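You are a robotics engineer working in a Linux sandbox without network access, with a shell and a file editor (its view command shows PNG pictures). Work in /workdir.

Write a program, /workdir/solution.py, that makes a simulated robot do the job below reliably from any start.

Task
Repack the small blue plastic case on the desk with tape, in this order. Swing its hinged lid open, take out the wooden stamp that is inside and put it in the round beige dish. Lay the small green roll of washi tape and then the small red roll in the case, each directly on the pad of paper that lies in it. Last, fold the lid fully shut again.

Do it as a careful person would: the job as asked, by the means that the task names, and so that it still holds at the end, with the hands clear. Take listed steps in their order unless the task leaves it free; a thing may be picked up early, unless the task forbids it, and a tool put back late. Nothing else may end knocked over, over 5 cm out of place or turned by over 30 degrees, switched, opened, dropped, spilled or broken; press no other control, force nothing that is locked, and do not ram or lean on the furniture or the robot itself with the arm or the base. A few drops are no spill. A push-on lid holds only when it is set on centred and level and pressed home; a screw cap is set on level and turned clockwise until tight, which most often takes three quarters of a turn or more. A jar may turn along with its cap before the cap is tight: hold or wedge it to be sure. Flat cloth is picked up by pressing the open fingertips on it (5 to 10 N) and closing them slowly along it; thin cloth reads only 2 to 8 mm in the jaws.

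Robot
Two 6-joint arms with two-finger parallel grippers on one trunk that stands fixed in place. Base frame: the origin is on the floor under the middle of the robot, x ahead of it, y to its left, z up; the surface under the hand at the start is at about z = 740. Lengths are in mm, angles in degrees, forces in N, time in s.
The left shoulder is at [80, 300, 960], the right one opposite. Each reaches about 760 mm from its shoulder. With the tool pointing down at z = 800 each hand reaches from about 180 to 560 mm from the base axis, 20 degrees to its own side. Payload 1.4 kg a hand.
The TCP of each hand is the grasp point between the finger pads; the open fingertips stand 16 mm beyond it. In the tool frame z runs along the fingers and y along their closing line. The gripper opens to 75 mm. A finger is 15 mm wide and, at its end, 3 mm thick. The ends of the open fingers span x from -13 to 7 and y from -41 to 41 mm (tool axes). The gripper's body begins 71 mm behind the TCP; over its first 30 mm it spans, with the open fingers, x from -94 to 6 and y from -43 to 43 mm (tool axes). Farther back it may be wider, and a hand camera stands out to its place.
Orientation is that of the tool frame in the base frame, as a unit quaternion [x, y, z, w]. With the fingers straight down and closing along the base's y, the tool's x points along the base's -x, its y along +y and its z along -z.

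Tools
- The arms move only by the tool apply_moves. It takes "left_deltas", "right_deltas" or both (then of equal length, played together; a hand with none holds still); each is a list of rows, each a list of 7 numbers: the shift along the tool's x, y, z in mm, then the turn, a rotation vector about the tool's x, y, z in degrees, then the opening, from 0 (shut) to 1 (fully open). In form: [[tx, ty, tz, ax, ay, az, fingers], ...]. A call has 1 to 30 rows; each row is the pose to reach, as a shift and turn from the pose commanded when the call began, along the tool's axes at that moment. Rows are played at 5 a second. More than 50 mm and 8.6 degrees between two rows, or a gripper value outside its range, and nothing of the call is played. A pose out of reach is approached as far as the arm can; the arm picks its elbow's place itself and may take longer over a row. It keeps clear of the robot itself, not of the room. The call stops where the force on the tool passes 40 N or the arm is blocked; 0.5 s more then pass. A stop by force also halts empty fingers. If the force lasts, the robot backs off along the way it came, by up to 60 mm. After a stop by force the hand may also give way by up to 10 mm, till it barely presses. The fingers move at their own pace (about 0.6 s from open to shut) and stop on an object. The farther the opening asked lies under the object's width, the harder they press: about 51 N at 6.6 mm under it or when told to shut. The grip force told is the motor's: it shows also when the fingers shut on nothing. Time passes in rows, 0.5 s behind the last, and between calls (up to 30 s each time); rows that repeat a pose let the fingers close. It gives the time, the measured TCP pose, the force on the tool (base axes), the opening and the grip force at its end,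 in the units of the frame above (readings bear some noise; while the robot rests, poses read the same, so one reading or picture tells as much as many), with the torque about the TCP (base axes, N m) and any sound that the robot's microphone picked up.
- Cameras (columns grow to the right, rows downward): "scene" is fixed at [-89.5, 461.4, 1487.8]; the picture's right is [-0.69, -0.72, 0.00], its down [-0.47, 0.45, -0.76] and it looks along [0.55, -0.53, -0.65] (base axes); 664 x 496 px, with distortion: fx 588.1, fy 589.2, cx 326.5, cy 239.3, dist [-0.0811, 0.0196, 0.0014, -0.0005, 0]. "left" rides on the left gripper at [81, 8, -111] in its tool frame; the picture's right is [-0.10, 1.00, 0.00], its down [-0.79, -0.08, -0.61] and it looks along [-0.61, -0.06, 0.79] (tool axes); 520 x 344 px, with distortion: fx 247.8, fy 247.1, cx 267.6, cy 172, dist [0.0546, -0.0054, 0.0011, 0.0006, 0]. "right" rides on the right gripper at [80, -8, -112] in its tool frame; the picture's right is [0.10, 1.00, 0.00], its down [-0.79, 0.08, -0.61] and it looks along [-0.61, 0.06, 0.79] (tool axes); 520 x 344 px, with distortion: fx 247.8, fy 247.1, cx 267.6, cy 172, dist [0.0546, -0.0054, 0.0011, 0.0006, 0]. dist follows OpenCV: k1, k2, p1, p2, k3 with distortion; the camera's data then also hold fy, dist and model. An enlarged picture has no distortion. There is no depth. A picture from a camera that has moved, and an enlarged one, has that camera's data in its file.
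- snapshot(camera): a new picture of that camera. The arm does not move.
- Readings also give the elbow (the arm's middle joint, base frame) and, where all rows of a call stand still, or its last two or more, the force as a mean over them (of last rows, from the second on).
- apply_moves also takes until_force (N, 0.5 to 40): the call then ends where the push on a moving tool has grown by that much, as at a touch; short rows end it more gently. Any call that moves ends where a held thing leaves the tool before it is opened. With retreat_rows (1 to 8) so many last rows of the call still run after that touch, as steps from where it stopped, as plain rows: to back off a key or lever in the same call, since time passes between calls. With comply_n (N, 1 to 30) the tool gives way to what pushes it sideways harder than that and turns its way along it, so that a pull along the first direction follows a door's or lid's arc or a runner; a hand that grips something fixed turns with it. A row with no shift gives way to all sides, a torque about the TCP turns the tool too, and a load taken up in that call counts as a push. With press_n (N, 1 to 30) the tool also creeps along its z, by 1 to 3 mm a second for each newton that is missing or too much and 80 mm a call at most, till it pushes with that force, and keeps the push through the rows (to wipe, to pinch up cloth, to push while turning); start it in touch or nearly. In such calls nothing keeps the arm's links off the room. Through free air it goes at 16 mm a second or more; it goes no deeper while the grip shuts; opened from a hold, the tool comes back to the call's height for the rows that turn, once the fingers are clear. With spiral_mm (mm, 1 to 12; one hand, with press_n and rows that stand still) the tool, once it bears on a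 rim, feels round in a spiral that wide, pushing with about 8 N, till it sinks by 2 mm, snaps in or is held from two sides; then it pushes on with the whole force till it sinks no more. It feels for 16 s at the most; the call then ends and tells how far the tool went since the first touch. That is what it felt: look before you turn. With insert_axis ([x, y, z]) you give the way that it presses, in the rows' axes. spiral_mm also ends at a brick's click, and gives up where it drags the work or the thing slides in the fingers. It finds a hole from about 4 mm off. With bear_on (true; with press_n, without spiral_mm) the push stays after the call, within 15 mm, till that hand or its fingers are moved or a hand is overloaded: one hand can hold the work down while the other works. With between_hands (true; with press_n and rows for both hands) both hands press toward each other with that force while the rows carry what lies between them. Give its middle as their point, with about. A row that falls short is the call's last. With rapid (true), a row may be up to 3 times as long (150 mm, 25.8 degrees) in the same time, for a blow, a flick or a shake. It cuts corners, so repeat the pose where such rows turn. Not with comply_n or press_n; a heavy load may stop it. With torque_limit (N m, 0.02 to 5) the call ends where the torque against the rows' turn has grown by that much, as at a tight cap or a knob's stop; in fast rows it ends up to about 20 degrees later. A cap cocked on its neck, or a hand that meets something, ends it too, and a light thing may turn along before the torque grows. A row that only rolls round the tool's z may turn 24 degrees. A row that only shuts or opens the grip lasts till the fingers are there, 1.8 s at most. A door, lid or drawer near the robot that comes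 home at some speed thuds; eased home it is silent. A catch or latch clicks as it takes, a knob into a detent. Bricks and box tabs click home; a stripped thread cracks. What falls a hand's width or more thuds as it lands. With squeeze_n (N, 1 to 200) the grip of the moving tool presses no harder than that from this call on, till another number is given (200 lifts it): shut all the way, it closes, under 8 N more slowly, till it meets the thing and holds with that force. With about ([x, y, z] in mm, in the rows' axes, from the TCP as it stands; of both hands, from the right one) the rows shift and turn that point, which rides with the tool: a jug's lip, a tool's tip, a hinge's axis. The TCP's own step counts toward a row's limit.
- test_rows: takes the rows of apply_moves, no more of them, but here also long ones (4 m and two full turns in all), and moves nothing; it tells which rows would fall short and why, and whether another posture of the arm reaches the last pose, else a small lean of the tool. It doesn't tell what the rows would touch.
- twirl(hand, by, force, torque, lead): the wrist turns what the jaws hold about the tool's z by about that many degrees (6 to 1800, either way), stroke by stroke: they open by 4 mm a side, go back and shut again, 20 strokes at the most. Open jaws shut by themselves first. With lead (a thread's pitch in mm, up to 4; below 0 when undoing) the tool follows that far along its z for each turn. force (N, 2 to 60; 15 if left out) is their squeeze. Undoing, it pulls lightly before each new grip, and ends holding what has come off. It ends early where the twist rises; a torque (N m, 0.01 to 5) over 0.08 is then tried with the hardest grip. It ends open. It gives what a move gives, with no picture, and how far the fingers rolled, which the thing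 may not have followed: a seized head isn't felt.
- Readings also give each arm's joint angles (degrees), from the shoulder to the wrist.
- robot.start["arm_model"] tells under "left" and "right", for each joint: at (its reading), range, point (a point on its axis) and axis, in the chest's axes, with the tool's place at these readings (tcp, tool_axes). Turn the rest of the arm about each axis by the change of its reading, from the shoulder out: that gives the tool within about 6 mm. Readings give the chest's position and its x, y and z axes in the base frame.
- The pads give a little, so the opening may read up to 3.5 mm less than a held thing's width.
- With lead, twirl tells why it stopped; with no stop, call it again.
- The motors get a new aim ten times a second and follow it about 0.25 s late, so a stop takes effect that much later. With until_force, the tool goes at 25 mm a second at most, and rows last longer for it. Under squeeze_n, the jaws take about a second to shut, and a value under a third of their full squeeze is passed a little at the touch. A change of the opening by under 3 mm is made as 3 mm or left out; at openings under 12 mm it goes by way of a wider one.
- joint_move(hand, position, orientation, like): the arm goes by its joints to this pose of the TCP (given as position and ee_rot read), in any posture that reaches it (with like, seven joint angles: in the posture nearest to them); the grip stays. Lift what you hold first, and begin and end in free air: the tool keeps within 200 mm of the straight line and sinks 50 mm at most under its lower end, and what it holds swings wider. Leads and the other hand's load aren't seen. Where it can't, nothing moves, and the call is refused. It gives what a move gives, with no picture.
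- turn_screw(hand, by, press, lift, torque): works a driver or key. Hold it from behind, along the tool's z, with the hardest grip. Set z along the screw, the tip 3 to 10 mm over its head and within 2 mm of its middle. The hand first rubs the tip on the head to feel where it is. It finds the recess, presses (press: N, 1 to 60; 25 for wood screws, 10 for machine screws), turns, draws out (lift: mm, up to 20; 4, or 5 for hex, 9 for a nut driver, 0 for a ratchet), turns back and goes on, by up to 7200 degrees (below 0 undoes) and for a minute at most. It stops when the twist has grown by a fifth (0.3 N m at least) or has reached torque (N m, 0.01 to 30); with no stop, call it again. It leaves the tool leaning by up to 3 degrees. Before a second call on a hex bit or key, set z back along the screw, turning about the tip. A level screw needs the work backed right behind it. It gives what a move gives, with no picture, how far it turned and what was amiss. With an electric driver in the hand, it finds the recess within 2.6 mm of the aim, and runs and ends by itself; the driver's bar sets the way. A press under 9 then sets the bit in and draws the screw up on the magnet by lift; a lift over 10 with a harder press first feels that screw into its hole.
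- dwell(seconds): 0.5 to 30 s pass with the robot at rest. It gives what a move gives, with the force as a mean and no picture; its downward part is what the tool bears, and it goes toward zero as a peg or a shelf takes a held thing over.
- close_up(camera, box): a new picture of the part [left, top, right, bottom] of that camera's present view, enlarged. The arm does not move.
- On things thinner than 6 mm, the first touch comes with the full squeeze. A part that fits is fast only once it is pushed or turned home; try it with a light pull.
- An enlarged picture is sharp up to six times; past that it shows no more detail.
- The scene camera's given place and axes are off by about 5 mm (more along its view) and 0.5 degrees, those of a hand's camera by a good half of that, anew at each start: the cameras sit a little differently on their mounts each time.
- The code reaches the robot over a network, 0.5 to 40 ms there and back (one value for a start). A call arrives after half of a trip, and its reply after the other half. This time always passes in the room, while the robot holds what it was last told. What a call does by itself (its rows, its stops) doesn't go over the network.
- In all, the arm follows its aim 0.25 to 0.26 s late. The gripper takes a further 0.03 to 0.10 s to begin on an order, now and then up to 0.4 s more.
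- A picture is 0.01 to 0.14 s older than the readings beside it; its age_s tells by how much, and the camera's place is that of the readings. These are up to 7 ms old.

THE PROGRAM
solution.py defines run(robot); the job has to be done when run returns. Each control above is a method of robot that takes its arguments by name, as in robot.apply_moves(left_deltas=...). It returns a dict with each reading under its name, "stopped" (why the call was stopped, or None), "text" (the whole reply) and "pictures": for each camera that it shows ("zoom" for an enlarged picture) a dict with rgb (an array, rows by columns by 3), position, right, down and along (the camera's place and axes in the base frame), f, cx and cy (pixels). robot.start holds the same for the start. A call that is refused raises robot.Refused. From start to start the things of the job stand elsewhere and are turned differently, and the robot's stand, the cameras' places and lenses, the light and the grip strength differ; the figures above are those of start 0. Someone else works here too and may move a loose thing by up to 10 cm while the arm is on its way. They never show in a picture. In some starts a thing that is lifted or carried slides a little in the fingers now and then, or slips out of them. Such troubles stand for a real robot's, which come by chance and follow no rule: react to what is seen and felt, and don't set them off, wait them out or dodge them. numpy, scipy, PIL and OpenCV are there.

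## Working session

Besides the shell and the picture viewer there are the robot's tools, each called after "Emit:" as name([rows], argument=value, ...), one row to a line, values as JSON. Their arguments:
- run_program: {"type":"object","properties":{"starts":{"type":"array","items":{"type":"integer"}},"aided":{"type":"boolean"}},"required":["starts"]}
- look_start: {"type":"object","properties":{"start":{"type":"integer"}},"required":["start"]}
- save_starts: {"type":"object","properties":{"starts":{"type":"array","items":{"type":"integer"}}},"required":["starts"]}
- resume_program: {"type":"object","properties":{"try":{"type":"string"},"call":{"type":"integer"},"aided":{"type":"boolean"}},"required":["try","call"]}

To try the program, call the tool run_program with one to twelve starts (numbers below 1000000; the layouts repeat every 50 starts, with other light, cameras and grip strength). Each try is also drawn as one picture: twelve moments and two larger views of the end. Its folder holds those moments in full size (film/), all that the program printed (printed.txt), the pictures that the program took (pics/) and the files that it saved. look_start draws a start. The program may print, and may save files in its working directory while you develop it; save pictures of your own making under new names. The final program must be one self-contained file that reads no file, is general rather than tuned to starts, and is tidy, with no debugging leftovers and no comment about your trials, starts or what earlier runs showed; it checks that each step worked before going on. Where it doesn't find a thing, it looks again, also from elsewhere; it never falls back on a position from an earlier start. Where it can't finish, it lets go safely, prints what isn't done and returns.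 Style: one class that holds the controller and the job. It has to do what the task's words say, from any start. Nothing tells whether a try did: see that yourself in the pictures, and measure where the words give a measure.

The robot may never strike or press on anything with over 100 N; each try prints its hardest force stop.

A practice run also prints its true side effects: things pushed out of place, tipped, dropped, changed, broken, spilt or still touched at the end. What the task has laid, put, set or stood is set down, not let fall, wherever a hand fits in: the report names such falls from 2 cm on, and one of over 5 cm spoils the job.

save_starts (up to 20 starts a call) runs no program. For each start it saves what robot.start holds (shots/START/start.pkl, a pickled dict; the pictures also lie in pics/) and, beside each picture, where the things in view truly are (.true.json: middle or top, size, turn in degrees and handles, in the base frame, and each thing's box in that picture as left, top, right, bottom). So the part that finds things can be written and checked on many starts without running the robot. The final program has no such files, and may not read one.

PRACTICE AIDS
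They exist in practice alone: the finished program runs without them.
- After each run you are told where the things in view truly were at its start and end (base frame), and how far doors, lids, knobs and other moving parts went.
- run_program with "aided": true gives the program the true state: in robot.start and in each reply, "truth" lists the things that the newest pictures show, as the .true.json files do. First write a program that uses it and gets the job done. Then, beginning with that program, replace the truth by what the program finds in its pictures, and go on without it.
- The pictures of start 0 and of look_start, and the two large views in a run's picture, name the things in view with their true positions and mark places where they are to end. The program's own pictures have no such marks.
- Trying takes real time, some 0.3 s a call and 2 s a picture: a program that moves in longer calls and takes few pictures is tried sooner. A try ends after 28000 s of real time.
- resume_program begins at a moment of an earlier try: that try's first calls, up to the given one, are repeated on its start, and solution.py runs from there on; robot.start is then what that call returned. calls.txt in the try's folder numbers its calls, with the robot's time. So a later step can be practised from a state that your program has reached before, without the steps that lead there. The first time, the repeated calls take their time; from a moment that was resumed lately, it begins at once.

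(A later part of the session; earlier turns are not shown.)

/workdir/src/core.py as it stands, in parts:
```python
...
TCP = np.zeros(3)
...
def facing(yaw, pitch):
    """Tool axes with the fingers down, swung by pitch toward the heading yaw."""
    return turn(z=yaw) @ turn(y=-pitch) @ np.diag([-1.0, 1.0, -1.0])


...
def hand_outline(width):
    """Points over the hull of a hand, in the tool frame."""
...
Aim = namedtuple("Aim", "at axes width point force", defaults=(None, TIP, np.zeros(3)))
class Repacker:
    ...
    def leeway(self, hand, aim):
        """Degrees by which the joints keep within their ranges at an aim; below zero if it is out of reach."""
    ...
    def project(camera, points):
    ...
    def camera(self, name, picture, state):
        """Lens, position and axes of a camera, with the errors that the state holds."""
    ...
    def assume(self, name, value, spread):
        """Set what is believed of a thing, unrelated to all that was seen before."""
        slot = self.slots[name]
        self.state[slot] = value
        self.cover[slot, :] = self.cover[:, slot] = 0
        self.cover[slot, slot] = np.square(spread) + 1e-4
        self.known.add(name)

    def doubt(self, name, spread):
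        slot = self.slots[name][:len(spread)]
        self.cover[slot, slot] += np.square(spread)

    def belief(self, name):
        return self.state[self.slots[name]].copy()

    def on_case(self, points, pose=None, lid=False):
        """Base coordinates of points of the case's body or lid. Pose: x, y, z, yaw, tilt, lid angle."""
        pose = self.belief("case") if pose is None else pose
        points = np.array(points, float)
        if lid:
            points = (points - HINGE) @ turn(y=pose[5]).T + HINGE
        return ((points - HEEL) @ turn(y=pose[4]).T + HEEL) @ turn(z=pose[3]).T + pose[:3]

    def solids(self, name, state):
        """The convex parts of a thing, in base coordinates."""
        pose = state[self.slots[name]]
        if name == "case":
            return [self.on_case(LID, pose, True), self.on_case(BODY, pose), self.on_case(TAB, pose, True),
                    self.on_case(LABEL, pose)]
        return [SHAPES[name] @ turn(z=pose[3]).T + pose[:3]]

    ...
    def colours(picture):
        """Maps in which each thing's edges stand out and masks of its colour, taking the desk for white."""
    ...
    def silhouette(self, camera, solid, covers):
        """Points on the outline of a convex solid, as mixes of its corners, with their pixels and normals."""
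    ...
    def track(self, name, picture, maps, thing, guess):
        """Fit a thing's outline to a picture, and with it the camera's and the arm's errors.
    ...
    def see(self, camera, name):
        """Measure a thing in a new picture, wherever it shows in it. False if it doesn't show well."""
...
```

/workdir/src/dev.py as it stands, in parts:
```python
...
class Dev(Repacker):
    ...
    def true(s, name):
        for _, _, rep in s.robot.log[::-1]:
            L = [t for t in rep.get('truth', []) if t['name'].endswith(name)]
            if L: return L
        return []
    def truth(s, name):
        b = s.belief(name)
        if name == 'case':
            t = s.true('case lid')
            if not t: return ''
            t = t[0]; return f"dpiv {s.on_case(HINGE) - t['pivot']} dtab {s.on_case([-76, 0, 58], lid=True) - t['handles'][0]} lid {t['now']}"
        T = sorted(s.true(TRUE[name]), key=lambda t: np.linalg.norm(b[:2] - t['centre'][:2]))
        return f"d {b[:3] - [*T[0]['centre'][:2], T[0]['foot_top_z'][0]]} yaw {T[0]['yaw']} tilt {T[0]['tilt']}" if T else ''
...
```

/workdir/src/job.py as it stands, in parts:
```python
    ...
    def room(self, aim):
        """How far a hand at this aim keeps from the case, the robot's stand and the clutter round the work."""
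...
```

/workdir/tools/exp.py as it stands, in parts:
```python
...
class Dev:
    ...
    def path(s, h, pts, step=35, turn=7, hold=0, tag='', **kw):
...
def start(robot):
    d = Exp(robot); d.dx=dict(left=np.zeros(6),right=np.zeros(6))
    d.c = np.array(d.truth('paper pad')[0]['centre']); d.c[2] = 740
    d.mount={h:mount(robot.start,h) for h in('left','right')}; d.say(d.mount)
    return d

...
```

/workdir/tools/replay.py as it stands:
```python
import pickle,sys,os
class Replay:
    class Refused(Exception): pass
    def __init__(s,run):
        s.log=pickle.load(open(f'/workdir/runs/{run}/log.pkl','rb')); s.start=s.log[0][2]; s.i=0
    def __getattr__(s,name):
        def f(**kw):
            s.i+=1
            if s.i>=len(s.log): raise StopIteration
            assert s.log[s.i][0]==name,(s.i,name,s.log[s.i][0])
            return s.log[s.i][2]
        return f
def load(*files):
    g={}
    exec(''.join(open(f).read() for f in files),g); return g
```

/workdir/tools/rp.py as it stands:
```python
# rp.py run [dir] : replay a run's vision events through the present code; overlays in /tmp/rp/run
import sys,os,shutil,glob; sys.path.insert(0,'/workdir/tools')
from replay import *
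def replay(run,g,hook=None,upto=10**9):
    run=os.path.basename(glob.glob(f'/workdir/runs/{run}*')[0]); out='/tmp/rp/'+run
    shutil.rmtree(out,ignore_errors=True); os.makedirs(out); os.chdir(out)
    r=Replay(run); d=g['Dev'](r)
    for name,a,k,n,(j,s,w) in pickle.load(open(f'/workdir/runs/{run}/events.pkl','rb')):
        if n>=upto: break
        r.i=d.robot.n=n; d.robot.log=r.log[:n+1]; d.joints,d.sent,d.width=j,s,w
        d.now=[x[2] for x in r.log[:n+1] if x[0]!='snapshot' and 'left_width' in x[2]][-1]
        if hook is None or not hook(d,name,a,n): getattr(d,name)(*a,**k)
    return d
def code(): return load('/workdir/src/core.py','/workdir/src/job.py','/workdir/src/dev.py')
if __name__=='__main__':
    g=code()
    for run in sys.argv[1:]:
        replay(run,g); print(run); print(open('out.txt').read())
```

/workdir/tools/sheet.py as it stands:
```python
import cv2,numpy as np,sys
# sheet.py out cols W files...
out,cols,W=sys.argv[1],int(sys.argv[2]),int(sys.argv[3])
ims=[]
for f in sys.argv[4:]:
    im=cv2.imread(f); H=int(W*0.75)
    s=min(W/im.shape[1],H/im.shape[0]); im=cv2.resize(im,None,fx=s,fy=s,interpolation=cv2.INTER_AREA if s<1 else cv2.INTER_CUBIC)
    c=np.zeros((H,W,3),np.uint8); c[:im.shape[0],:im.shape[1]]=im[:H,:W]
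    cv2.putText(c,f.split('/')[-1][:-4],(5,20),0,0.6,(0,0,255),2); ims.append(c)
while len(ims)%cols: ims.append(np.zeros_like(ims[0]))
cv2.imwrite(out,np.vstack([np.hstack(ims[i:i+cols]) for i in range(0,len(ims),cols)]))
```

```bash
cd /workdir; cat > tools/sh.sh <<'E'
#!/bin/bash
# short view of a run's out.txt
for r in "$@"; do for d in /workdir/runs/$r*; do echo "### $(basename $d)"; grep -v "^  #" $d/out.txt | sed -E 's/ \[[-0-9inf\/ ]*\/[-0-9inf\/ ]*\]//; s/ +/ /g; s/\[ /[/g; s/\. / /g; s/\.\]/]/g' | cut -c1-170; grep "!!\|STOP" $d/out.txt | sed -E 's/ +/ /g'| cut -c1-250; done; done
E
chmod +x tools/sh.sh; tools/sh.sh 037
```

```text
### 037_start7
#3 spy case ok 0.66 [460.7 -31.4 740 0 0 0 ] dpiv [0.7 -1.4 0 ] dtab [0.7 -1.4 0 ] lid -0.0
#5 see l case ok 0.85>0.83 [460.3 -33 740 0.8 -0 -0 ] dpiv [0.2 -2 -0 ] dtab [0.3 -4.1 -0 ] lid -0.0
#7 see l case ok 0.94>0.93 [460.4 -32.8 740 0.7 -0 0 ] dpiv [0.4 -1.9 -0 ] dtab [0.4 -3.8 -0 ] lid -0.0
#9 see r case ok 0.82>0.83 [462.7 -29.2 740 0.8 -0 -0 ] dpiv [2.6 1.8 -0 ] dtab [2.7 -0.3 -0 ] lid -0.0
#11 see r case ok 0.95>0.93 [461.6 -29.1 740 0.2 -0 -0 ] dpiv [1.6 1.2 0 ] dtab [1.6 0.6 0 ] lid -0.0
== stand_case
#13 see l case ok 0.93>0.83 [461 -29.3 740 0.5 0 -0 ] dpiv [1 1.3 0 ] dtab [1 0.1 0 ] lid -0.0
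#14 see r case ok 0.92>0.83 [460.3 -28.6 740 0.2 0 -0 ] dpiv [0.3 1.6 0 ] dtab [0.3 1.1 0 ] lid -0.0
 PEEK [410.3 -28.8 810 ] piv [533 -30 792] tilt+lid 23 lid -0.0
 PEEK [400.3 -28.9 845 ] piv [508 -29 779] tilt+lid 46 lid -0.0
 PEEK [376.6 -28.8 875 ] piv [401 -27 745] tilt+lid 95 lid 0.0
 PEEK [376.6 -28.8 858 ] piv [405 -28 738] tilt+lid 92 lid -0.0
 PEEK [391.6 -28.8 855 ] piv [411 -29 738] tilt+lid 90 lid -0.0
#29 see l case ok 0.75>0.75 [289.9 -23.3 740 -1.4 90.2 -0 ] dpiv [0.8 3.7 -0.2] dtab [1.4 3.6 -0.2] lid -0.0
#30 see r case ok 0.71>0.69 [290.2 -23.8 740 -2.3 90.2 -0 ] dpiv [1.1 1.2 -0.2] dtab [1.6 1.1 -0.2] lid -0.0
== pry 29 2
#33 see r case ok 0.63>0.63 [291 -22.8 740 -2.1 90.2 -0 ] dpiv [1.9 2.6 -0.2] dtab [2.4 2.5 -0.2] lid -0.0
#35 see r case ok 0.64>0.63 [291.8 -22.3 740 -2.4 90.2 -0 ] dpiv [2.7 2.4 -0.2] dtab [3.2 2.3 -0.2] lid -0.0
#47 see r case ok 0.53>0.53 [290.3 -23.7 740 -2.2 90.2 -0 ] dpiv [1.2 1.5 -0.2] dtab [-5.2 1.5 -0.2] lid 2.6
== lay_case
#50 see l case ok 0.78>0.78 [290.3 -23 740 -1.7 90.2 2.6] dpiv [1.2 3.2 -0.2] dtab [1.5 3 -0.4] lid 2.6
#51 see r case ok 0.73>0.71 [290.7 -22.2 740 -1.8 90.2 2.6] dpiv [1.6 3.8 -0.2] dtab [1.8 3.5 -0.4] lid 2.6
 PEEK [397 -25.6 871.9] piv [432 -32 762] tilt+lid 85 lid 2.6
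 PEEK [483.3 -28.5 870 ] piv [529 -33 760] tilt+lid 79 lid 2.6
 PEEK [467.3 -28.6 860 ] piv [514 -33 751] tilt+lid 80 lid 2.6
 PEEK [443.3 -28.7 856 ] piv [510 -33 761] tilt+lid 69 lid 2.6
 PEEK [417.3 -28.8 848 ] piv [503 -33 774] tilt+lid 54 lid 2.6
 PEEK [395.3 -28.9 835 ] piv [495 -31 785] tilt+lid 39 lid 2.6
 PEEK [383.3 -28.9 818 ] piv [489 -32 791] tilt+lid 28 lid 2.6
 PEEK [391.3 -28.9 795 ] piv [498 -31 795] tilt+lid 15 lid 2.6
 PEEK [414.3 -28.8 778 ] piv [518 -32 797] tilt+lid 5 lid 2.6
#74 see l case ok 0.92>0.91 [448.6 -27.9 740 1.2 -0 2.6] dpiv [2.6 5.6 -0 ] dtab [2.9 4.5 -0.3] lid 2.6
#75 see r case ok 0.92>0.91 [447.7 -28.2 740 1.2 -0 2.6] dpiv [1.6 5.3 -0 ] dtab [1.9 4.3 -0.3] lid 2.6
== raise_lid
#78 see r case ok 0.78>0.72 [447.4 -28.2 740 1 -0 2.6] dpiv [1.4 5.1 -0 ] dtab [1.7 4.5 -0.3] lid 2.6
#87 see r case ok 0.91>0.70 [452.6 -29.5 740 1.1 -0 91.2] dpiv [-0.4 3.9 -0 ] dtab [2.7 4 -0.1] lid 90.0
== stow_stamp
#91 spy dish ok 0.95 [352.3 305 740 0 ] d [-13.7 -4 0 ] yaw -75.0 tilt 0
#93 see l case ok 0.95>0.96 [453.2 -28.5 740 0.7 -0 91.4] dpiv [0.2 4.3 0 ] dtab [3.8 4.3 -0.1] lid 90.0
#94 see l stamp ok 0.88>0.87 [496.4 -29.4 755.9 -1.7] d [3.4 2.6 -0.1] yaw -180.0 tilt 0
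== pick left stamp
#96 see l stamp ok 0.90>0.90 [496.8 -29.2 755.9 -0.4] d [3.8 2.8 -0.1] yaw -180.0 tilt 0
#98 see l stamp ok 0.89>0.89 [497.4 -28 755.9 -0.7] d [4.4 4 -0.1] yaw -180.0 tilt 0
#103 see l dish FAIL 0.56>0.00 [352.3 305 740 0 ] d [-13.7 -4 0 ] yaw -75.0 tilt 0
#105 see l dish ok 0.84>0.89 [367.7 313.2 740 -0 ] d [1.7 4.2 -0 ] yaw -75.0 tilt 0
== put left
#113 see l dish ok 0.76>0.75 [361 316.1 740 -0 ] d [2 5.1 -0 ] yaw -73.0 tilt 0
== stow_roll green 29
#117 spy green ok 0.66 [423 -321.1 740 0 ] d [3 0.9 0 ] yaw -137.0 tilt 0
== pick right green
#119 see r green ok 0.77>0.86 [428.9 -322.8 740 -0 ] d [8.9 -0.8 -0 ] yaw -137.0 tilt 0
#121 see r green ok 0.84>0.86 [428.4 -322.8 740 -0 ] d [8.4 -0.8 -0 ] yaw -137.0 tilt 0
#126 see r case FAIL 0.89>0.27 [453.2 -28.8 740 0.6 -0 91.3] dpiv [0.2 3.9 0 ] dtab [2.6 4 -0 ] lid 90.5
== put right
#137 see r case ok 0.75>0.57 [470.9 -25.6 740 5.9 0 91.6] dpiv [28.5 16.8 0 ] dtab [-71.5 6.3 44.9] lid 135.4
#138 see r green FAIL -0.02>-0.09 [] [454.9 0.2 756 0 ] d [2.9 21.2 7 ] yaw -43.0 tilt 52
== stow_roll red -29
#142 spy red ok 0.74 [593.1 -323.7 740 0 ] d [31.1 -2.7 0 ] yaw 113.0 tilt 0
== pick right red
059, in f
 say('==', name, *[x for x in a if isinstance(x, (str, int, float))]); return getattr(Repacker, name)(s, *a, **k)
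 ~~~~~~~~~~~~~~~~~~~~~~~^^^^^^^^^^^^
 File "solution.py", line 910, in pick
 aim = self.grasp(hand, name)
 File "solution.py", line 891, in grasp
 return self.approach(hand, pose[:3] + [0, 0, 17], 38, 70, np.arange(-30, 91, 10) * -SIDE[hand])
 ~~~~~~~~~~~~~^^^^^^^^^^^^^^^^^^^^^^^^^^^^^^^^^^^^^^^^^^^^^^^^^^^^^^^^^^^^^^^^^^^^^^^^^^^
 File "solution.py", line 672, in approach
 raise RuntimeError("there is no room to reach in")
RuntimeError: there is no room to reach in

 #102 147.4 l tcp [443.3 -27.8 840.1] err defl 0 F [-2.0, 3.0, -0.8] w 7.8 0.1 STOP !!stopped in row 5 (left hand): the held thing left the tool; the commanded pose is now the measured one
 #131 189.6 r tcp [463. 8. 795.6] err [8.1 7.8 8.6] defl 51 F [-1.1, 1.5, 7.7] w 44.5 11.8 !!the right forearm leant on something, up to 5 N
 #132 192.1 r tcp [472.9 7.8 781.3] err [18. 7.6 8.3] defl 48 F [-2.7, 0.0, 6.5] w 43.4 15.4 !!the right forearm leant on something, up to 6 N
```

```bash
cd /workdir; R=runs/037_start7; grep -A45 "^#96 see" $R/out.txt | grep "^  #" | sed -E 's/ +/ /g' | cut -c1-130; ls $R/film; python tools/sheet.py view/s.jpg 3 560 $R/v098* $R/v103* $R/v121* $R/v126* $R/v137* $R/film/$(ls $R/film | sed -n 11p)
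```

```text
 #97 139.2 l tcp [479.6 -29.1 805.4] err [-0.2 -0. 1.6] defl 5 F [-2.4, 3.0, 1.1] w 55.9 0.1
 #99 140.7 l tcp [486.8 -28.1 789.3] err [-1.6 -0.2 0.4] defl 5 F [-3.3, 3.1, 0.9] w 55.9 0.1
 #100 142.0 l tcp [489.3 -29.2 779.8] err [ 0.9 -1.3 3. ] defl 10 F [-0.9, -0.4, 2.5] w 55.9 0.0
 #101 144.6 l tcp [487.6 -28.6 776.5] err [-0.8 -0.7 -0.4] defl 7 F [-0.6, 1.1, 1.5] w 35.6 15.5
 #102 147.4 l tcp [443.3 -27.8 840.1] err defl 0 F [-2.0, 3.0, -0.8] w 7.8 0.1 STOP !!stopped in row 5 (left hand): the held thing
 #104 153.0 l tcp [344.5 298.6 809.5] err [-0.9 -0.6 -0.5] defl 2 F [1.3, -2.5, 0.4] w 0.0 0.0
 #106 155.5 l tcp [353.3 311.8 775. ] err [-5.4 -1.4 -4. ] defl 3 F [-1.3, -0.2, 2.0] w 0.0 0.0
 #107 156.5 l tcp [360.7 313.2 780.5] err [ 1.9 -0. 1.5] defl 7 F [0.2, -0.8, -3.1] w 0.0 0.0
 #108 157.4 l tcp [358.3 314.3 778.1] err [-0.5 1.1 -0.9] defl 4 F [0.4, 0.7, 2.9] w 0.0 0.0
 #109 159.6 l tcp [354.5 314.1 762.3] err [-4.2 0.9 -2.6] defl 7 F [-0.5, -0.5, 3.9] w 0.0 0.1
 #110 161.1 l tcp [359.2 314.1 764.8] err [ 0.5 0.9 -0.2] defl 11 F [-0.6, -0.6, 2.0] w 52.0 0.1
 #111 162.7 l tcp [351.9 314.1 794.9] err [-1.5 0.9 -1. ] defl 4 F [2.1, 0.8, -4.4] w 52.0 0.0
 #112 164.3 l tcp [338.4 314. 853.1] err [-0.3 0.8 0.8] defl 5 F [1.2, -0.9, -2.0] w 52.0 0.1
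 #114 166.5 l tcp [385.2 234.4 924.4] err [-2.1 -1.2 -1.2] defl 2 F [-4.1, 2.1, -0.9] w 74.9 0.2
 #118 169.4 r tcp [ 398.7 -320.1 807.8] err [-2.8 1.1 -1.8] defl 4 F [-0.1, 0.9, 3.0] w 74.9 0.1
 #120 171.3 r tcp [ 420.8 -321.9 784.1] err [-0.7 0.9 -0.3] defl 3 F [-2.0, 0.4, 2.3] w 69.9 0.1
 #122 172.8 r tcp [ 426.7 -322.1 768.3] err [-1.7 0.6 -0.7] defl 4 F [-2.7, -0.7, 1.7] w 69.9 0.1
 #123 174.2 r tcp [ 432.1 -321.5 760.6] err [3.8 1.2 3.6] defl 7 F [-3.3, 0.4, 1.2] w 69.9 0.0
 #124 177.1 r tcp [ 432.3 -322.3 759.4] err [3.9 0.4 2.4] defl 6 F [-2.2, -0.3, 2.5] w 45.5 10.1
 #125 182.7 r tcp [454.3 -19.2 856.5] err [-0.8 -1. -0.2] defl 3 F [-4.8, -1.4, -0.4] w 45.5 9.4
 #127 184.9 r tcp [454.2 -1.3 817.9] err [-0.7 -1.5 -0.2] defl 8 F [0.4, -0.8, 2.0] w 45.5 9.6
 #128 186.8 r tcp [457.5 9.2 801. ] err [ 2.7 9. 14. ] defl 22 F [-2.0, -1.6, 4.7] w 44.5 12.0
 #129 187.7 r tcp [458.9 8.6 801.1] err [ 4. 8.4 14. ] defl 33 F [-4.1, 0.0, 6.8] w 44.5 11.4
 #130 188.7 r tcp [459.8 9.9 801. ] err [ 4.9 9.7 13.9] defl 44 F [-2.0, 1.1, 7.9] w 44.5 11.8
 #131 189.6 r tcp [463. 8. 795.6] err [8.1 7.8 8.6] defl 51 F [-1.1, 1.5, 7.7] w 44.5 11.8 !!the right forearm leant on something,
 #132 192.1 r tcp [472.9 7.8 781.3] err [18. 7.6 8.3] defl 48 F [-2.7, 0.0, 6.5] w 43.4 15.4 !!the right forearm leant on somethin
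 #133 193.5 r tcp [476.2 7. 782.2] err [21.4 6.8 9.1] defl 50 F [-0.1, 1.3, 5.9] w 60.3 0.0
 #134 195.0 r tcp [457.8 -13.6 796.1] err [ 2.8 -8.9 -8.3] defl 9 F [-2.8, -0.8, -1.9] w 60.6 0.1
 #135 196.6 r tcp [458.2 -25. 856.3] err [ 3.1 -6.8 -5.4] defl 10 F [-0.6, 0.6, -1.6] w 60.6 0.0
 #136 200.0 r tcp [394.9 -56.8 891.1] err [-0. -0.8 0.5] defl 3 F [-3.9, -3.0, -0.2] w 74.9 0.0
 #139 203.1 r tcp [ 388.8 -296.3 925.7] err [-0.5 -1.9 0. ] defl 4 F [3.3, -0.4, -1.5] w 74.9 0.0
00_0s.png
01_19s.png
02_27s.png
03_39s.png
04_65s.png
05_84s.png
06_89s.png
07_96s.png
08_126s.png
09_156s.png
10_177s.png
11_203s.png
```

View /workdir/view/s.jpg

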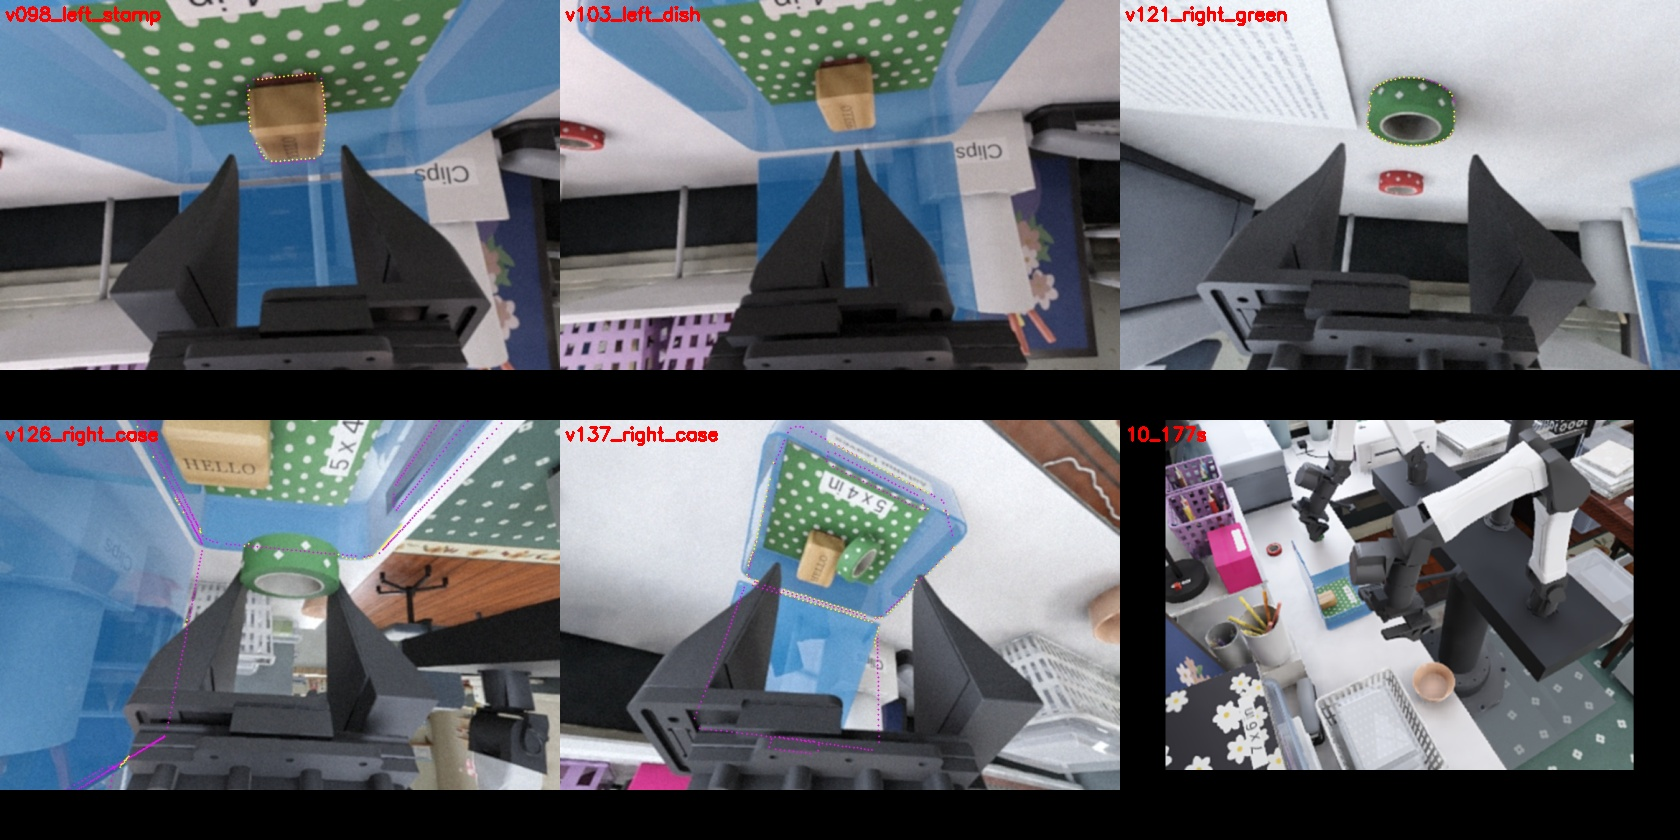

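```bash
cd /workdir; cat > /tmp/h.py <<'E'
import sys; sys.path.insert(0,'/workdir/tools')
from rp import *
import numpy as np, cv2
from scipy.ndimage import gaussian_filter
def hsv(p):
    image = gaussian_filter(p["rgb"].astype(np.float32), (0.7, 0.7, 0))
    top, low = image.max(2), image.min(2)
    pale = (top > 0.7 * np.percentile(top, 90)) & (top - low < 0.25 * top) & (top < 252)
    w=np.median(image[pale], 0); image /= w
    return cv2.cvtColor(image, cv2.COLOR_RGB2HSV),w
ims=[]
for run,n,cam in [('037_start7',137,'right'),('037_start7',121,'right'),('037_start7',126,'right'),('036_start1',80,'left'),('036_start1',101,'left'),('037_start7',105,'left')]:
    L=pickle.load(open(f'/workdir/runs/{run}/log.pkl','rb')); p=L[n][2]['pictures'][cam]; H,w=hsv(p)
    m=(H[...,1]>.22)&(H[...,0]>80)&(H[...,0]<170)
    print(run,n,w,np.histogram(H[...,0][m],np.arange(80,171,5))[0])
    lo,hi=(80,170) if n not in(101,105) else (5,50)
    v=cv2.applyColorMap(np.clip((H[...,0]-lo)/(hi-lo)*255,0,255).astype(np.uint8),cv2.COLORMAP_JET); v[(H[...,1]<.18)|(H[...,0]<lo)|(H[...,0]>hi)]=0
    ims.append(v)
cv2.imwrite('/workdir/view/a.png',np.vstack([np.hstack(ims[:3]),np.hstack(ims[3:])]))
E
python /tmp/h.py
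```

```text
037_start7 137 [217.7505  220.13031 225.80827] [   9   17   13   18   28   86  592 3531 2206  308   83   54   50   47
   40   37   40   38]
037_start7 121 [213.5752  216.2609  222.51877] [   1    5    3    2    0    8   67  539 1494  518   29    3    1    2
    2    4    4    3]
037_start7 126 [175.97629 181.01498 182.57275] [  12   10   18   20   25   20   53 1091 3325 1667  132   61   59   42
   39   36   37   42]
036_start1 80 [225.84367 214.5449  203.97322] [  22   44   54  119  339 1997 3571  302  155  151   77   31   31   32
   22   30   20   24]
036_start1 101 [217.42676 203.67007 193.1067 ] [  2   6   9  11   0   0   8 579 310  68  47  41  32  33  33  31  26  39]
037_start7 105 [197.87292 187.27994 188.87463] [79 16 10 14 11 16 24 11  3 12 12  8  9  3  6 10  3  9]
```

View /workdir/view/a.png

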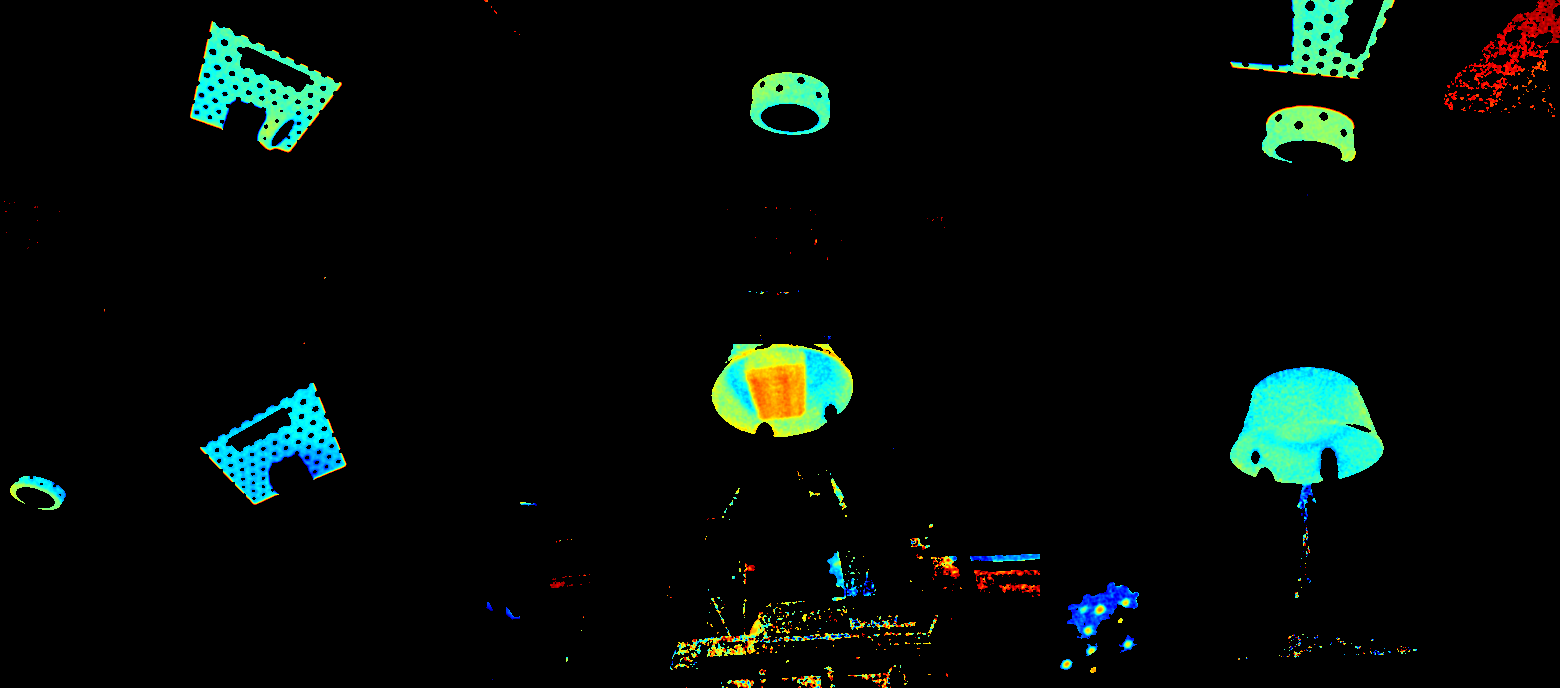

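```bash
cd /workdir; cat > /tmp/g.py <<'E'
import sys; sys.path.insert(0,'/workdir/tools')
from rp import *
g=code(); globals().update(g)
def hook(d,name,a,n):
    if name!='see' or a[1]!='case' or d.belief('case')[5]>45: return
    if not d.see(*a): return True
    cam=a[0]; p=d.picture; maps=d.colours(p)[0]; k=d.slots['case'][5]; keep=d.state.copy(),d.cover.copy(); out=[]
    d.doubt('case',[2,2,0,1]); d.doubt(cam,[.3]*6)
    for ang in (0,2.6):
        d.state[k]=ang; r=d.track(cam,p,maps,'case',d.belief('case')); out.append(r[0])
        if ang==0: st0=r[2]
    c=d.camera(cam,p,st0); s0=d.solids('case',st0); st1=st0.copy(); st1[k]=2.6; s1=d.solids('case',st1); V=[]
    for part in (0,2):
        mix,px,nr=d.silhouette(c,s1[part],[(s0[1],-3),(s0[0],-3),(s0[2],-3)])
        if not len(mix): continue
        p0=d.project(c,mix@s0[part]); sh=((px-p0)*nr).sum(1)
        f=lambda m,t: map_coordinates(maps[m],(px+nr*((t-1)*sh)[:,None]).T[::-1],order=1,mode='nearest')
        ok=(sh>3)&(f('light',2)>.45)
        V+=list((np.max([f('case',t) for t in (.55,.7,.85,1,1.15)],0)-f('case',2))[ok])
    print(n,cam,'tilt %.0f'%d.belief('case')[4],'true',d.true('case lid')[0]['now'],'merit %.0f %.0f'%tuple(out),'blue n',len(V),np.round(np.median(V),2) if V else '')
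    d.state,d.cover=keep; return True
for run in sys.argv[1:]: print(run); replay(run,g,hook)
E
python /tmp/g.py 036_start1 037_start7
```

```text
036_start1
4 left tilt -0 true -0.0 merit 122 118 blue n 5 0.08
6 left tilt 0 true -0.0 merit 92 85 blue n 5 0.07
8 right tilt -0 true -0.0 merit 107 102 blue n 0 
10 right tilt -0 true -0.0 merit 90 75 blue n 7 0.06
12 left tilt -0 true -0.0 merit 119 109 blue n 4 0.09
13 right tilt -0 true -0.0 merit 97 85 blue n 8 0.08
21 left tilt 0 true -0.0 merit 117 108 blue n 4 0.08
22 right tilt -0 true -0.0 merit 93 80 blue n 4 0.06
24 left tilt -0 true -0.0 merit 122 108 blue n 8 0.04
25 right tilt -0 true -0.0 merit 103 90 blue n 9 0.03
32 left tilt 90 true -0.0 merit 144 116 blue n 32 0.02
33 right tilt 90 true -0.0 merit 116 91 blue n 34 0.01
36 left tilt 90 true -0.0 merit 120 92 blue n 59 0.0
38 left tilt 90 true -0.0 merit 89 74 blue n 55 0.01
48 left tilt 90 true 2.6 merit 96 124 blue n 59 0.37
51 left tilt 90 true 2.6 merit 110 143 blue n 34 0.34
52 right tilt 90 true 2.6 merit 104 141 blue n 38 0.36
59 left tilt -0 true 2.6 merit 83 99 blue n 9 0.41
60 right tilt -0 true 2.6 merit 77 95 blue n 10 0.61
63 left tilt 0 true 2.6 merit 153 159 blue n 10 0.28
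037_start7
4 left tilt -0 true -0.0 merit 134 127 blue n 6 0.06
6 left tilt -0 true -0.0 merit 110 99 blue n 8 0.03
8 right tilt -0 true -0.0 merit 134 123 blue n 5 0.05
10 right tilt -0 true -0.0 merit 106 93 blue n 8 0.04
12 left tilt 0 true -0.0 merit 121 108 blue n 9 0.05
13 right tilt 0 true -0.0 merit 113 99 blue n 8 0.04
28 left tilt 90 true -0.0 merit 139 114 blue n 35 0.02
29 right tilt 90 true -0.0 merit 138 112 blue n 26 0.01
32 right tilt 90 true -0.0 merit 122 94 blue n 59 0.0
34 right tilt 90 true -0.0 merit 114 105 blue n 68 0.01
46 right tilt 90 true 2.6 merit 106 131 blue n 59 0.35
49 left tilt 90 true 2.6 merit 123 150 blue n 36 0.32
50 right tilt 90 true 2.6 merit 117 143 blue n 27 0.31
73 left tilt -0 true 2.6 merit 100 113 blue n 9 0.37
74 right tilt -0 true 2.6 merit 103 117 blue n 9 0.42
77 right tilt -0 true 2.6 merit 148 158 blue n 9 0.39
```

```bash
cd /workdir; cat > /tmp/e.py <<'E'
import sys,pickle; sys.path.insert(0,'/workdir/tools')
from replay import load
import numpy as np
g=load('/workdir/src/core.py','/workdir/src/job.py'); globals().update(g)
class R: pass
r=R(); r.start=pickle.load(open('/workdir/shots/0/start.pkl','rb')); d=Repacker(r)
for c in [(405,20),(455,70),(485,-30)]:
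  d.anchor=np.array([*c,740,0,0,0.]); d.assume('case',[*c,740,0,0,90],[1]*6)
  for spot,other in [((28,20),None),((24,24),None),((-10,-22),(26,22)),((-8,-26),(24,24)),((26,-22),None),((-10,22),(26,-22))]:
    o=[]
    for pitch in (30,40,48):
        row=[]
        for hd in (-15,0,15,30,45,70):
            a=Aim(d.on_case([*spot,33]),facing(hd,pitch),57,TCP); P=hand_outline(57)@a.axes.T+a.at
            gap=99 if other is None else (np.hypot(np.maximum(np.linalg.norm(P[:,:2]-d.on_case([*other,0])[:2],axis=1)-24,0),np.maximum(P[:,2]-771,0))).min()
            row.append(f'{d.room(a):.0f}'+('' if other is None else f'/{gap:.0f}')+('!' if d.leeway('right',a)<5 else ''))
        o.append(f'p{pitch}: '+' '.join(row))
    print(c,spot,' | '.join(o))
E
python /tmp/e.py
```

```text
(405, 20) (28, 20) p30: -2 -2 -2 -2 -2 -2 | p40: -0 8 -0 -2 -2 -2 | p48: 2 5 13 0 -1 -2
(405, 20) (24, 24) p30: -1 1 -1 -1 -2 -2 | p40: 1 4 4 -1 -2 -2 | p48: -0 2 11 4 -1 -2
(405, 20) (-10, -22) p30: 10/0 7/3 4/7 5/16 6/26 6/17 | p40: 12/0 6/1 3/8 2/17 6/26 4/18 | p48: 12/0 4/0 2/7 1/16 2/25 2/16
(405, 20) (-8, -26) p30: 6/0 3/3 2/5 2/14 4/23 7/23 | p40: 9/0 2/2 -1/7 -0/15 2/24 6/24 | p48: 9/1 2/1 -1/6 -0/14 -0/23 2/23
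(405, 20) (26, -22) p30: -2 -1 -2 -2 -2 -2 | p40: 2 6 2 -1 -2 -2 | p48: 13 4 2 1 -2 -2
(405, 20) (-10, 22) p30: 4/7 7/3 10/0 8/0 6/0 6/3 | p40: 3/8 6/1 12/0 10/0 6/0 4/2 | p48: 2/7 4/0 12/0 6/0 2/0 2/2
(455, 70) (28, 20) p30: -2! -2 -2 -2 -2 -2 | p40: -0 8 -0 -2 -2 -2 | p48: 2 5 13 0 -1 -2
(455, 70) (24, 24) p30: -1! 1 -1 -1 -2 -2 | p40: 1 4 4 -1 -2 -2 | p48: -0 2 11 4 -1 -2
(455, 70) (-10, -22) p30: 10/0 7/3 4/7 5/16 6/26 6/17 | p40: 12/0 6/1 3/8 2/17 6/26 4/18 | p48: 12/0 4/0 2/7 1/16 2/25 2/16
(455, 70) (-8, -26) p30: 6/0 3/3 2/5 2/14 4/23 7/23 | p40: 9/0 2/2 -1/7 -0/15 2/24 6/24 | p48: 9/1 2/1 -1/6 -0/14 -0/23 2/23
(455, 70) (26, -22) p30: -2 -1 -2 -2 -2 -2 | p40: 2 6 2 -1 -2 -2 | p48: 13 4 2 1 -2 -2
(455, 70) (-10, 22) p30: 4/7 7/3 10/0 8/0 6/0 6/3 | p40: 3/8 6/1 12/0 10/0 6/0 4/2 | p48: 2/7 4/0 12/0 6/0 2/0 2/2
(485, -30) (28, 20) p30: -2 -2 -2 -2 -2 -2 | p40: -0 8 -0 -2 -2 -2 | p48: 2 5 13 0 -1 -2
(485, -30) (24, 24) p30: -1 1 -1 -1 -2 -2 | p40: 1 4 4 -1 -2 -2 | p48: -0 2 11 4 -1 -2
(485, -30) (-10, -22) p30: 10/0 7/3 4/7 5/16 6/26 6/17 | p40: 12/0 6/1 3/8 2/17 6/26 4/18 | p48: 12/0 4/0 2/7 1/16 2/25 2/16
(485, -30) (-8, -26) p30: 6/0 3/3 2/5 2/14 4/23 7/23 | p40: 9/0 2/2 -1/7 -0/15 2/24 6/24 | p48: 9/1 2/1 -1/6 -0/14 -0/23 2/23
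(485, -30) (26, -22) p30: -2 -1 -2 -2 -2 -2 | p40: 2 6 2 -1 -2 -2 | p48: 13 4 2 1 -2 -2
(485, -30) (-10, 22) p30: 4/7 7/3 10/0 8/0 6/0 6/3 | p40: 3/8 6/1 12/0 10/0 6/0 4/2 | p48: 2/7 4/0 12/0 6/0 2/0 2/2
```

```bash
cd /workdir; cat > /tmp/e.py <<'E'
import sys,pickle; sys.path.insert(0,'/workdir/tools')
from replay import load
import numpy as np
g=load('/workdir/src/core.py','/workdir/src/job.py'); globals().update(g)
class R: pass
r=R(); r.start=pickle.load(open('/workdir/shots/0/start.pkl','rb')); d=Repacker(r)
c=(455,20); d.anchor=np.array([*c,740,0,0,0.]); d.assume('case',[*c,740,0,0,90],[1]*6)
H=hand_outline(56)
def ev(spot,hd,pitch,other=None):
    a=Aim(d.on_case([*spot,33]),facing(hd,pitch),56,TCP); P=H@a.axes.T+a.at
    gap=99 if other is None else (np.hypot(np.maximum(np.linalg.norm(P[:,:2]-d.on_case([*other,0])[:2],axis=1)-24,0),np.maximum(P[:,2]-771,0))).min()
    return round(d.room(a),1),round(gap,1)
for sg in (1,-1):
  for gs in [(24,20),(26,24),(30,18),(32,12)]:
    gs=(gs[0],gs[1]*sg)
    b=max((ev(gs,h,42)[0],h) for h in range(-30,40,5))
    L=[]
    for ang in range(0,91,10):
        rs=(gs[0]-59*np.cos(np.radians(ang)),gs[1]-sg*59*np.sin(np.radians(ang)))
        if rs[0]<-19 or abs(rs[1])>29: continue
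        for p in (25,34,42):
            for h in range(-40,91,10):
                e=ev(rs,h,p,gs); L.append((min(e[0],e[1]+1),e,np.round(rs).tolist(),h,p))
    print(gs,b,sorted(L)[-2:])
E
python /tmp/e.py
```

```text
(24, 20) (np.float64(11.9), 10) [(np.float64(5.4), (np.float64(5.4), np.float64(24.3)), [-14.0, -25.0], 60, 25), (np.float64(6.0), (np.float64(6.0), np.float64(5.3)), [-14.0, -25.0], 90, 25)]
(26, 24) (np.float64(8.7), 10) [(np.float64(12.9), (np.float64(12.9), np.float64(12.7)), [-4.0, -27.0], 90, 42), (np.float64(13.2), (np.float64(14.5), np.float64(12.2)), [-4.0, -27.0], 90, 34)]
(30, 18) (np.float64(10.8), 5) [(np.float64(8.8), (np.float64(8.8), np.float64(24.3)), [-15.0, -20.0], 30, 25), (np.float64(9.8), (np.float64(9.8), np.float64(11.1)), [-8.0, -27.0], 80, 25)]
(32, 12) (np.float64(13.9), 0) [(np.float64(5.6), (np.float64(5.7), np.float64(4.6)), [-13.0, -26.0], 90, 34), (np.float64(5.6), (np.float64(7.0), np.float64(4.6)), [-13.0, -26.0], -10, 34)]
(24, -20) (np.float64(11.9), -10) [(np.float64(5.4), (np.float64(5.4), np.float64(24.3)), [-14.0, 25.0], -40, 25), (np.float64(6.0), (np.float64(6.0), np.float64(16.2)), [-14.0, 25.0], 90, 25)]
(26, -24) (np.float64(8.7), -10) [(np.float64(14.5), (np.float64(14.5), np.float64(21.5)), [-4.0, 27.0], 90, 34), (np.float64(14.5), (np.float64(14.5), np.float64(22.9)), [-4.0, 27.0], 90, 25)]
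(30, -18) (np.float64(10.8), -5) [(np.float64(11.0), (np.float64(11.0), np.float64(15.2)), [-8.0, 27.0], 90, 34), (np.float64(11.5), (np.float64(11.5), np.float64(16.2)), [-8.0, 27.0], 90, 25)]
(32, -12) (np.float64(13.9), 0) [(np.float64(5.7), (np.float64(5.7), np.float64(9.6)), [-13.0, 26.0], 90, 34), (np.float64(6.7), (np.float64(6.7), np.float64(9.8)), [-13.0, 26.0], 90, 25)]
```

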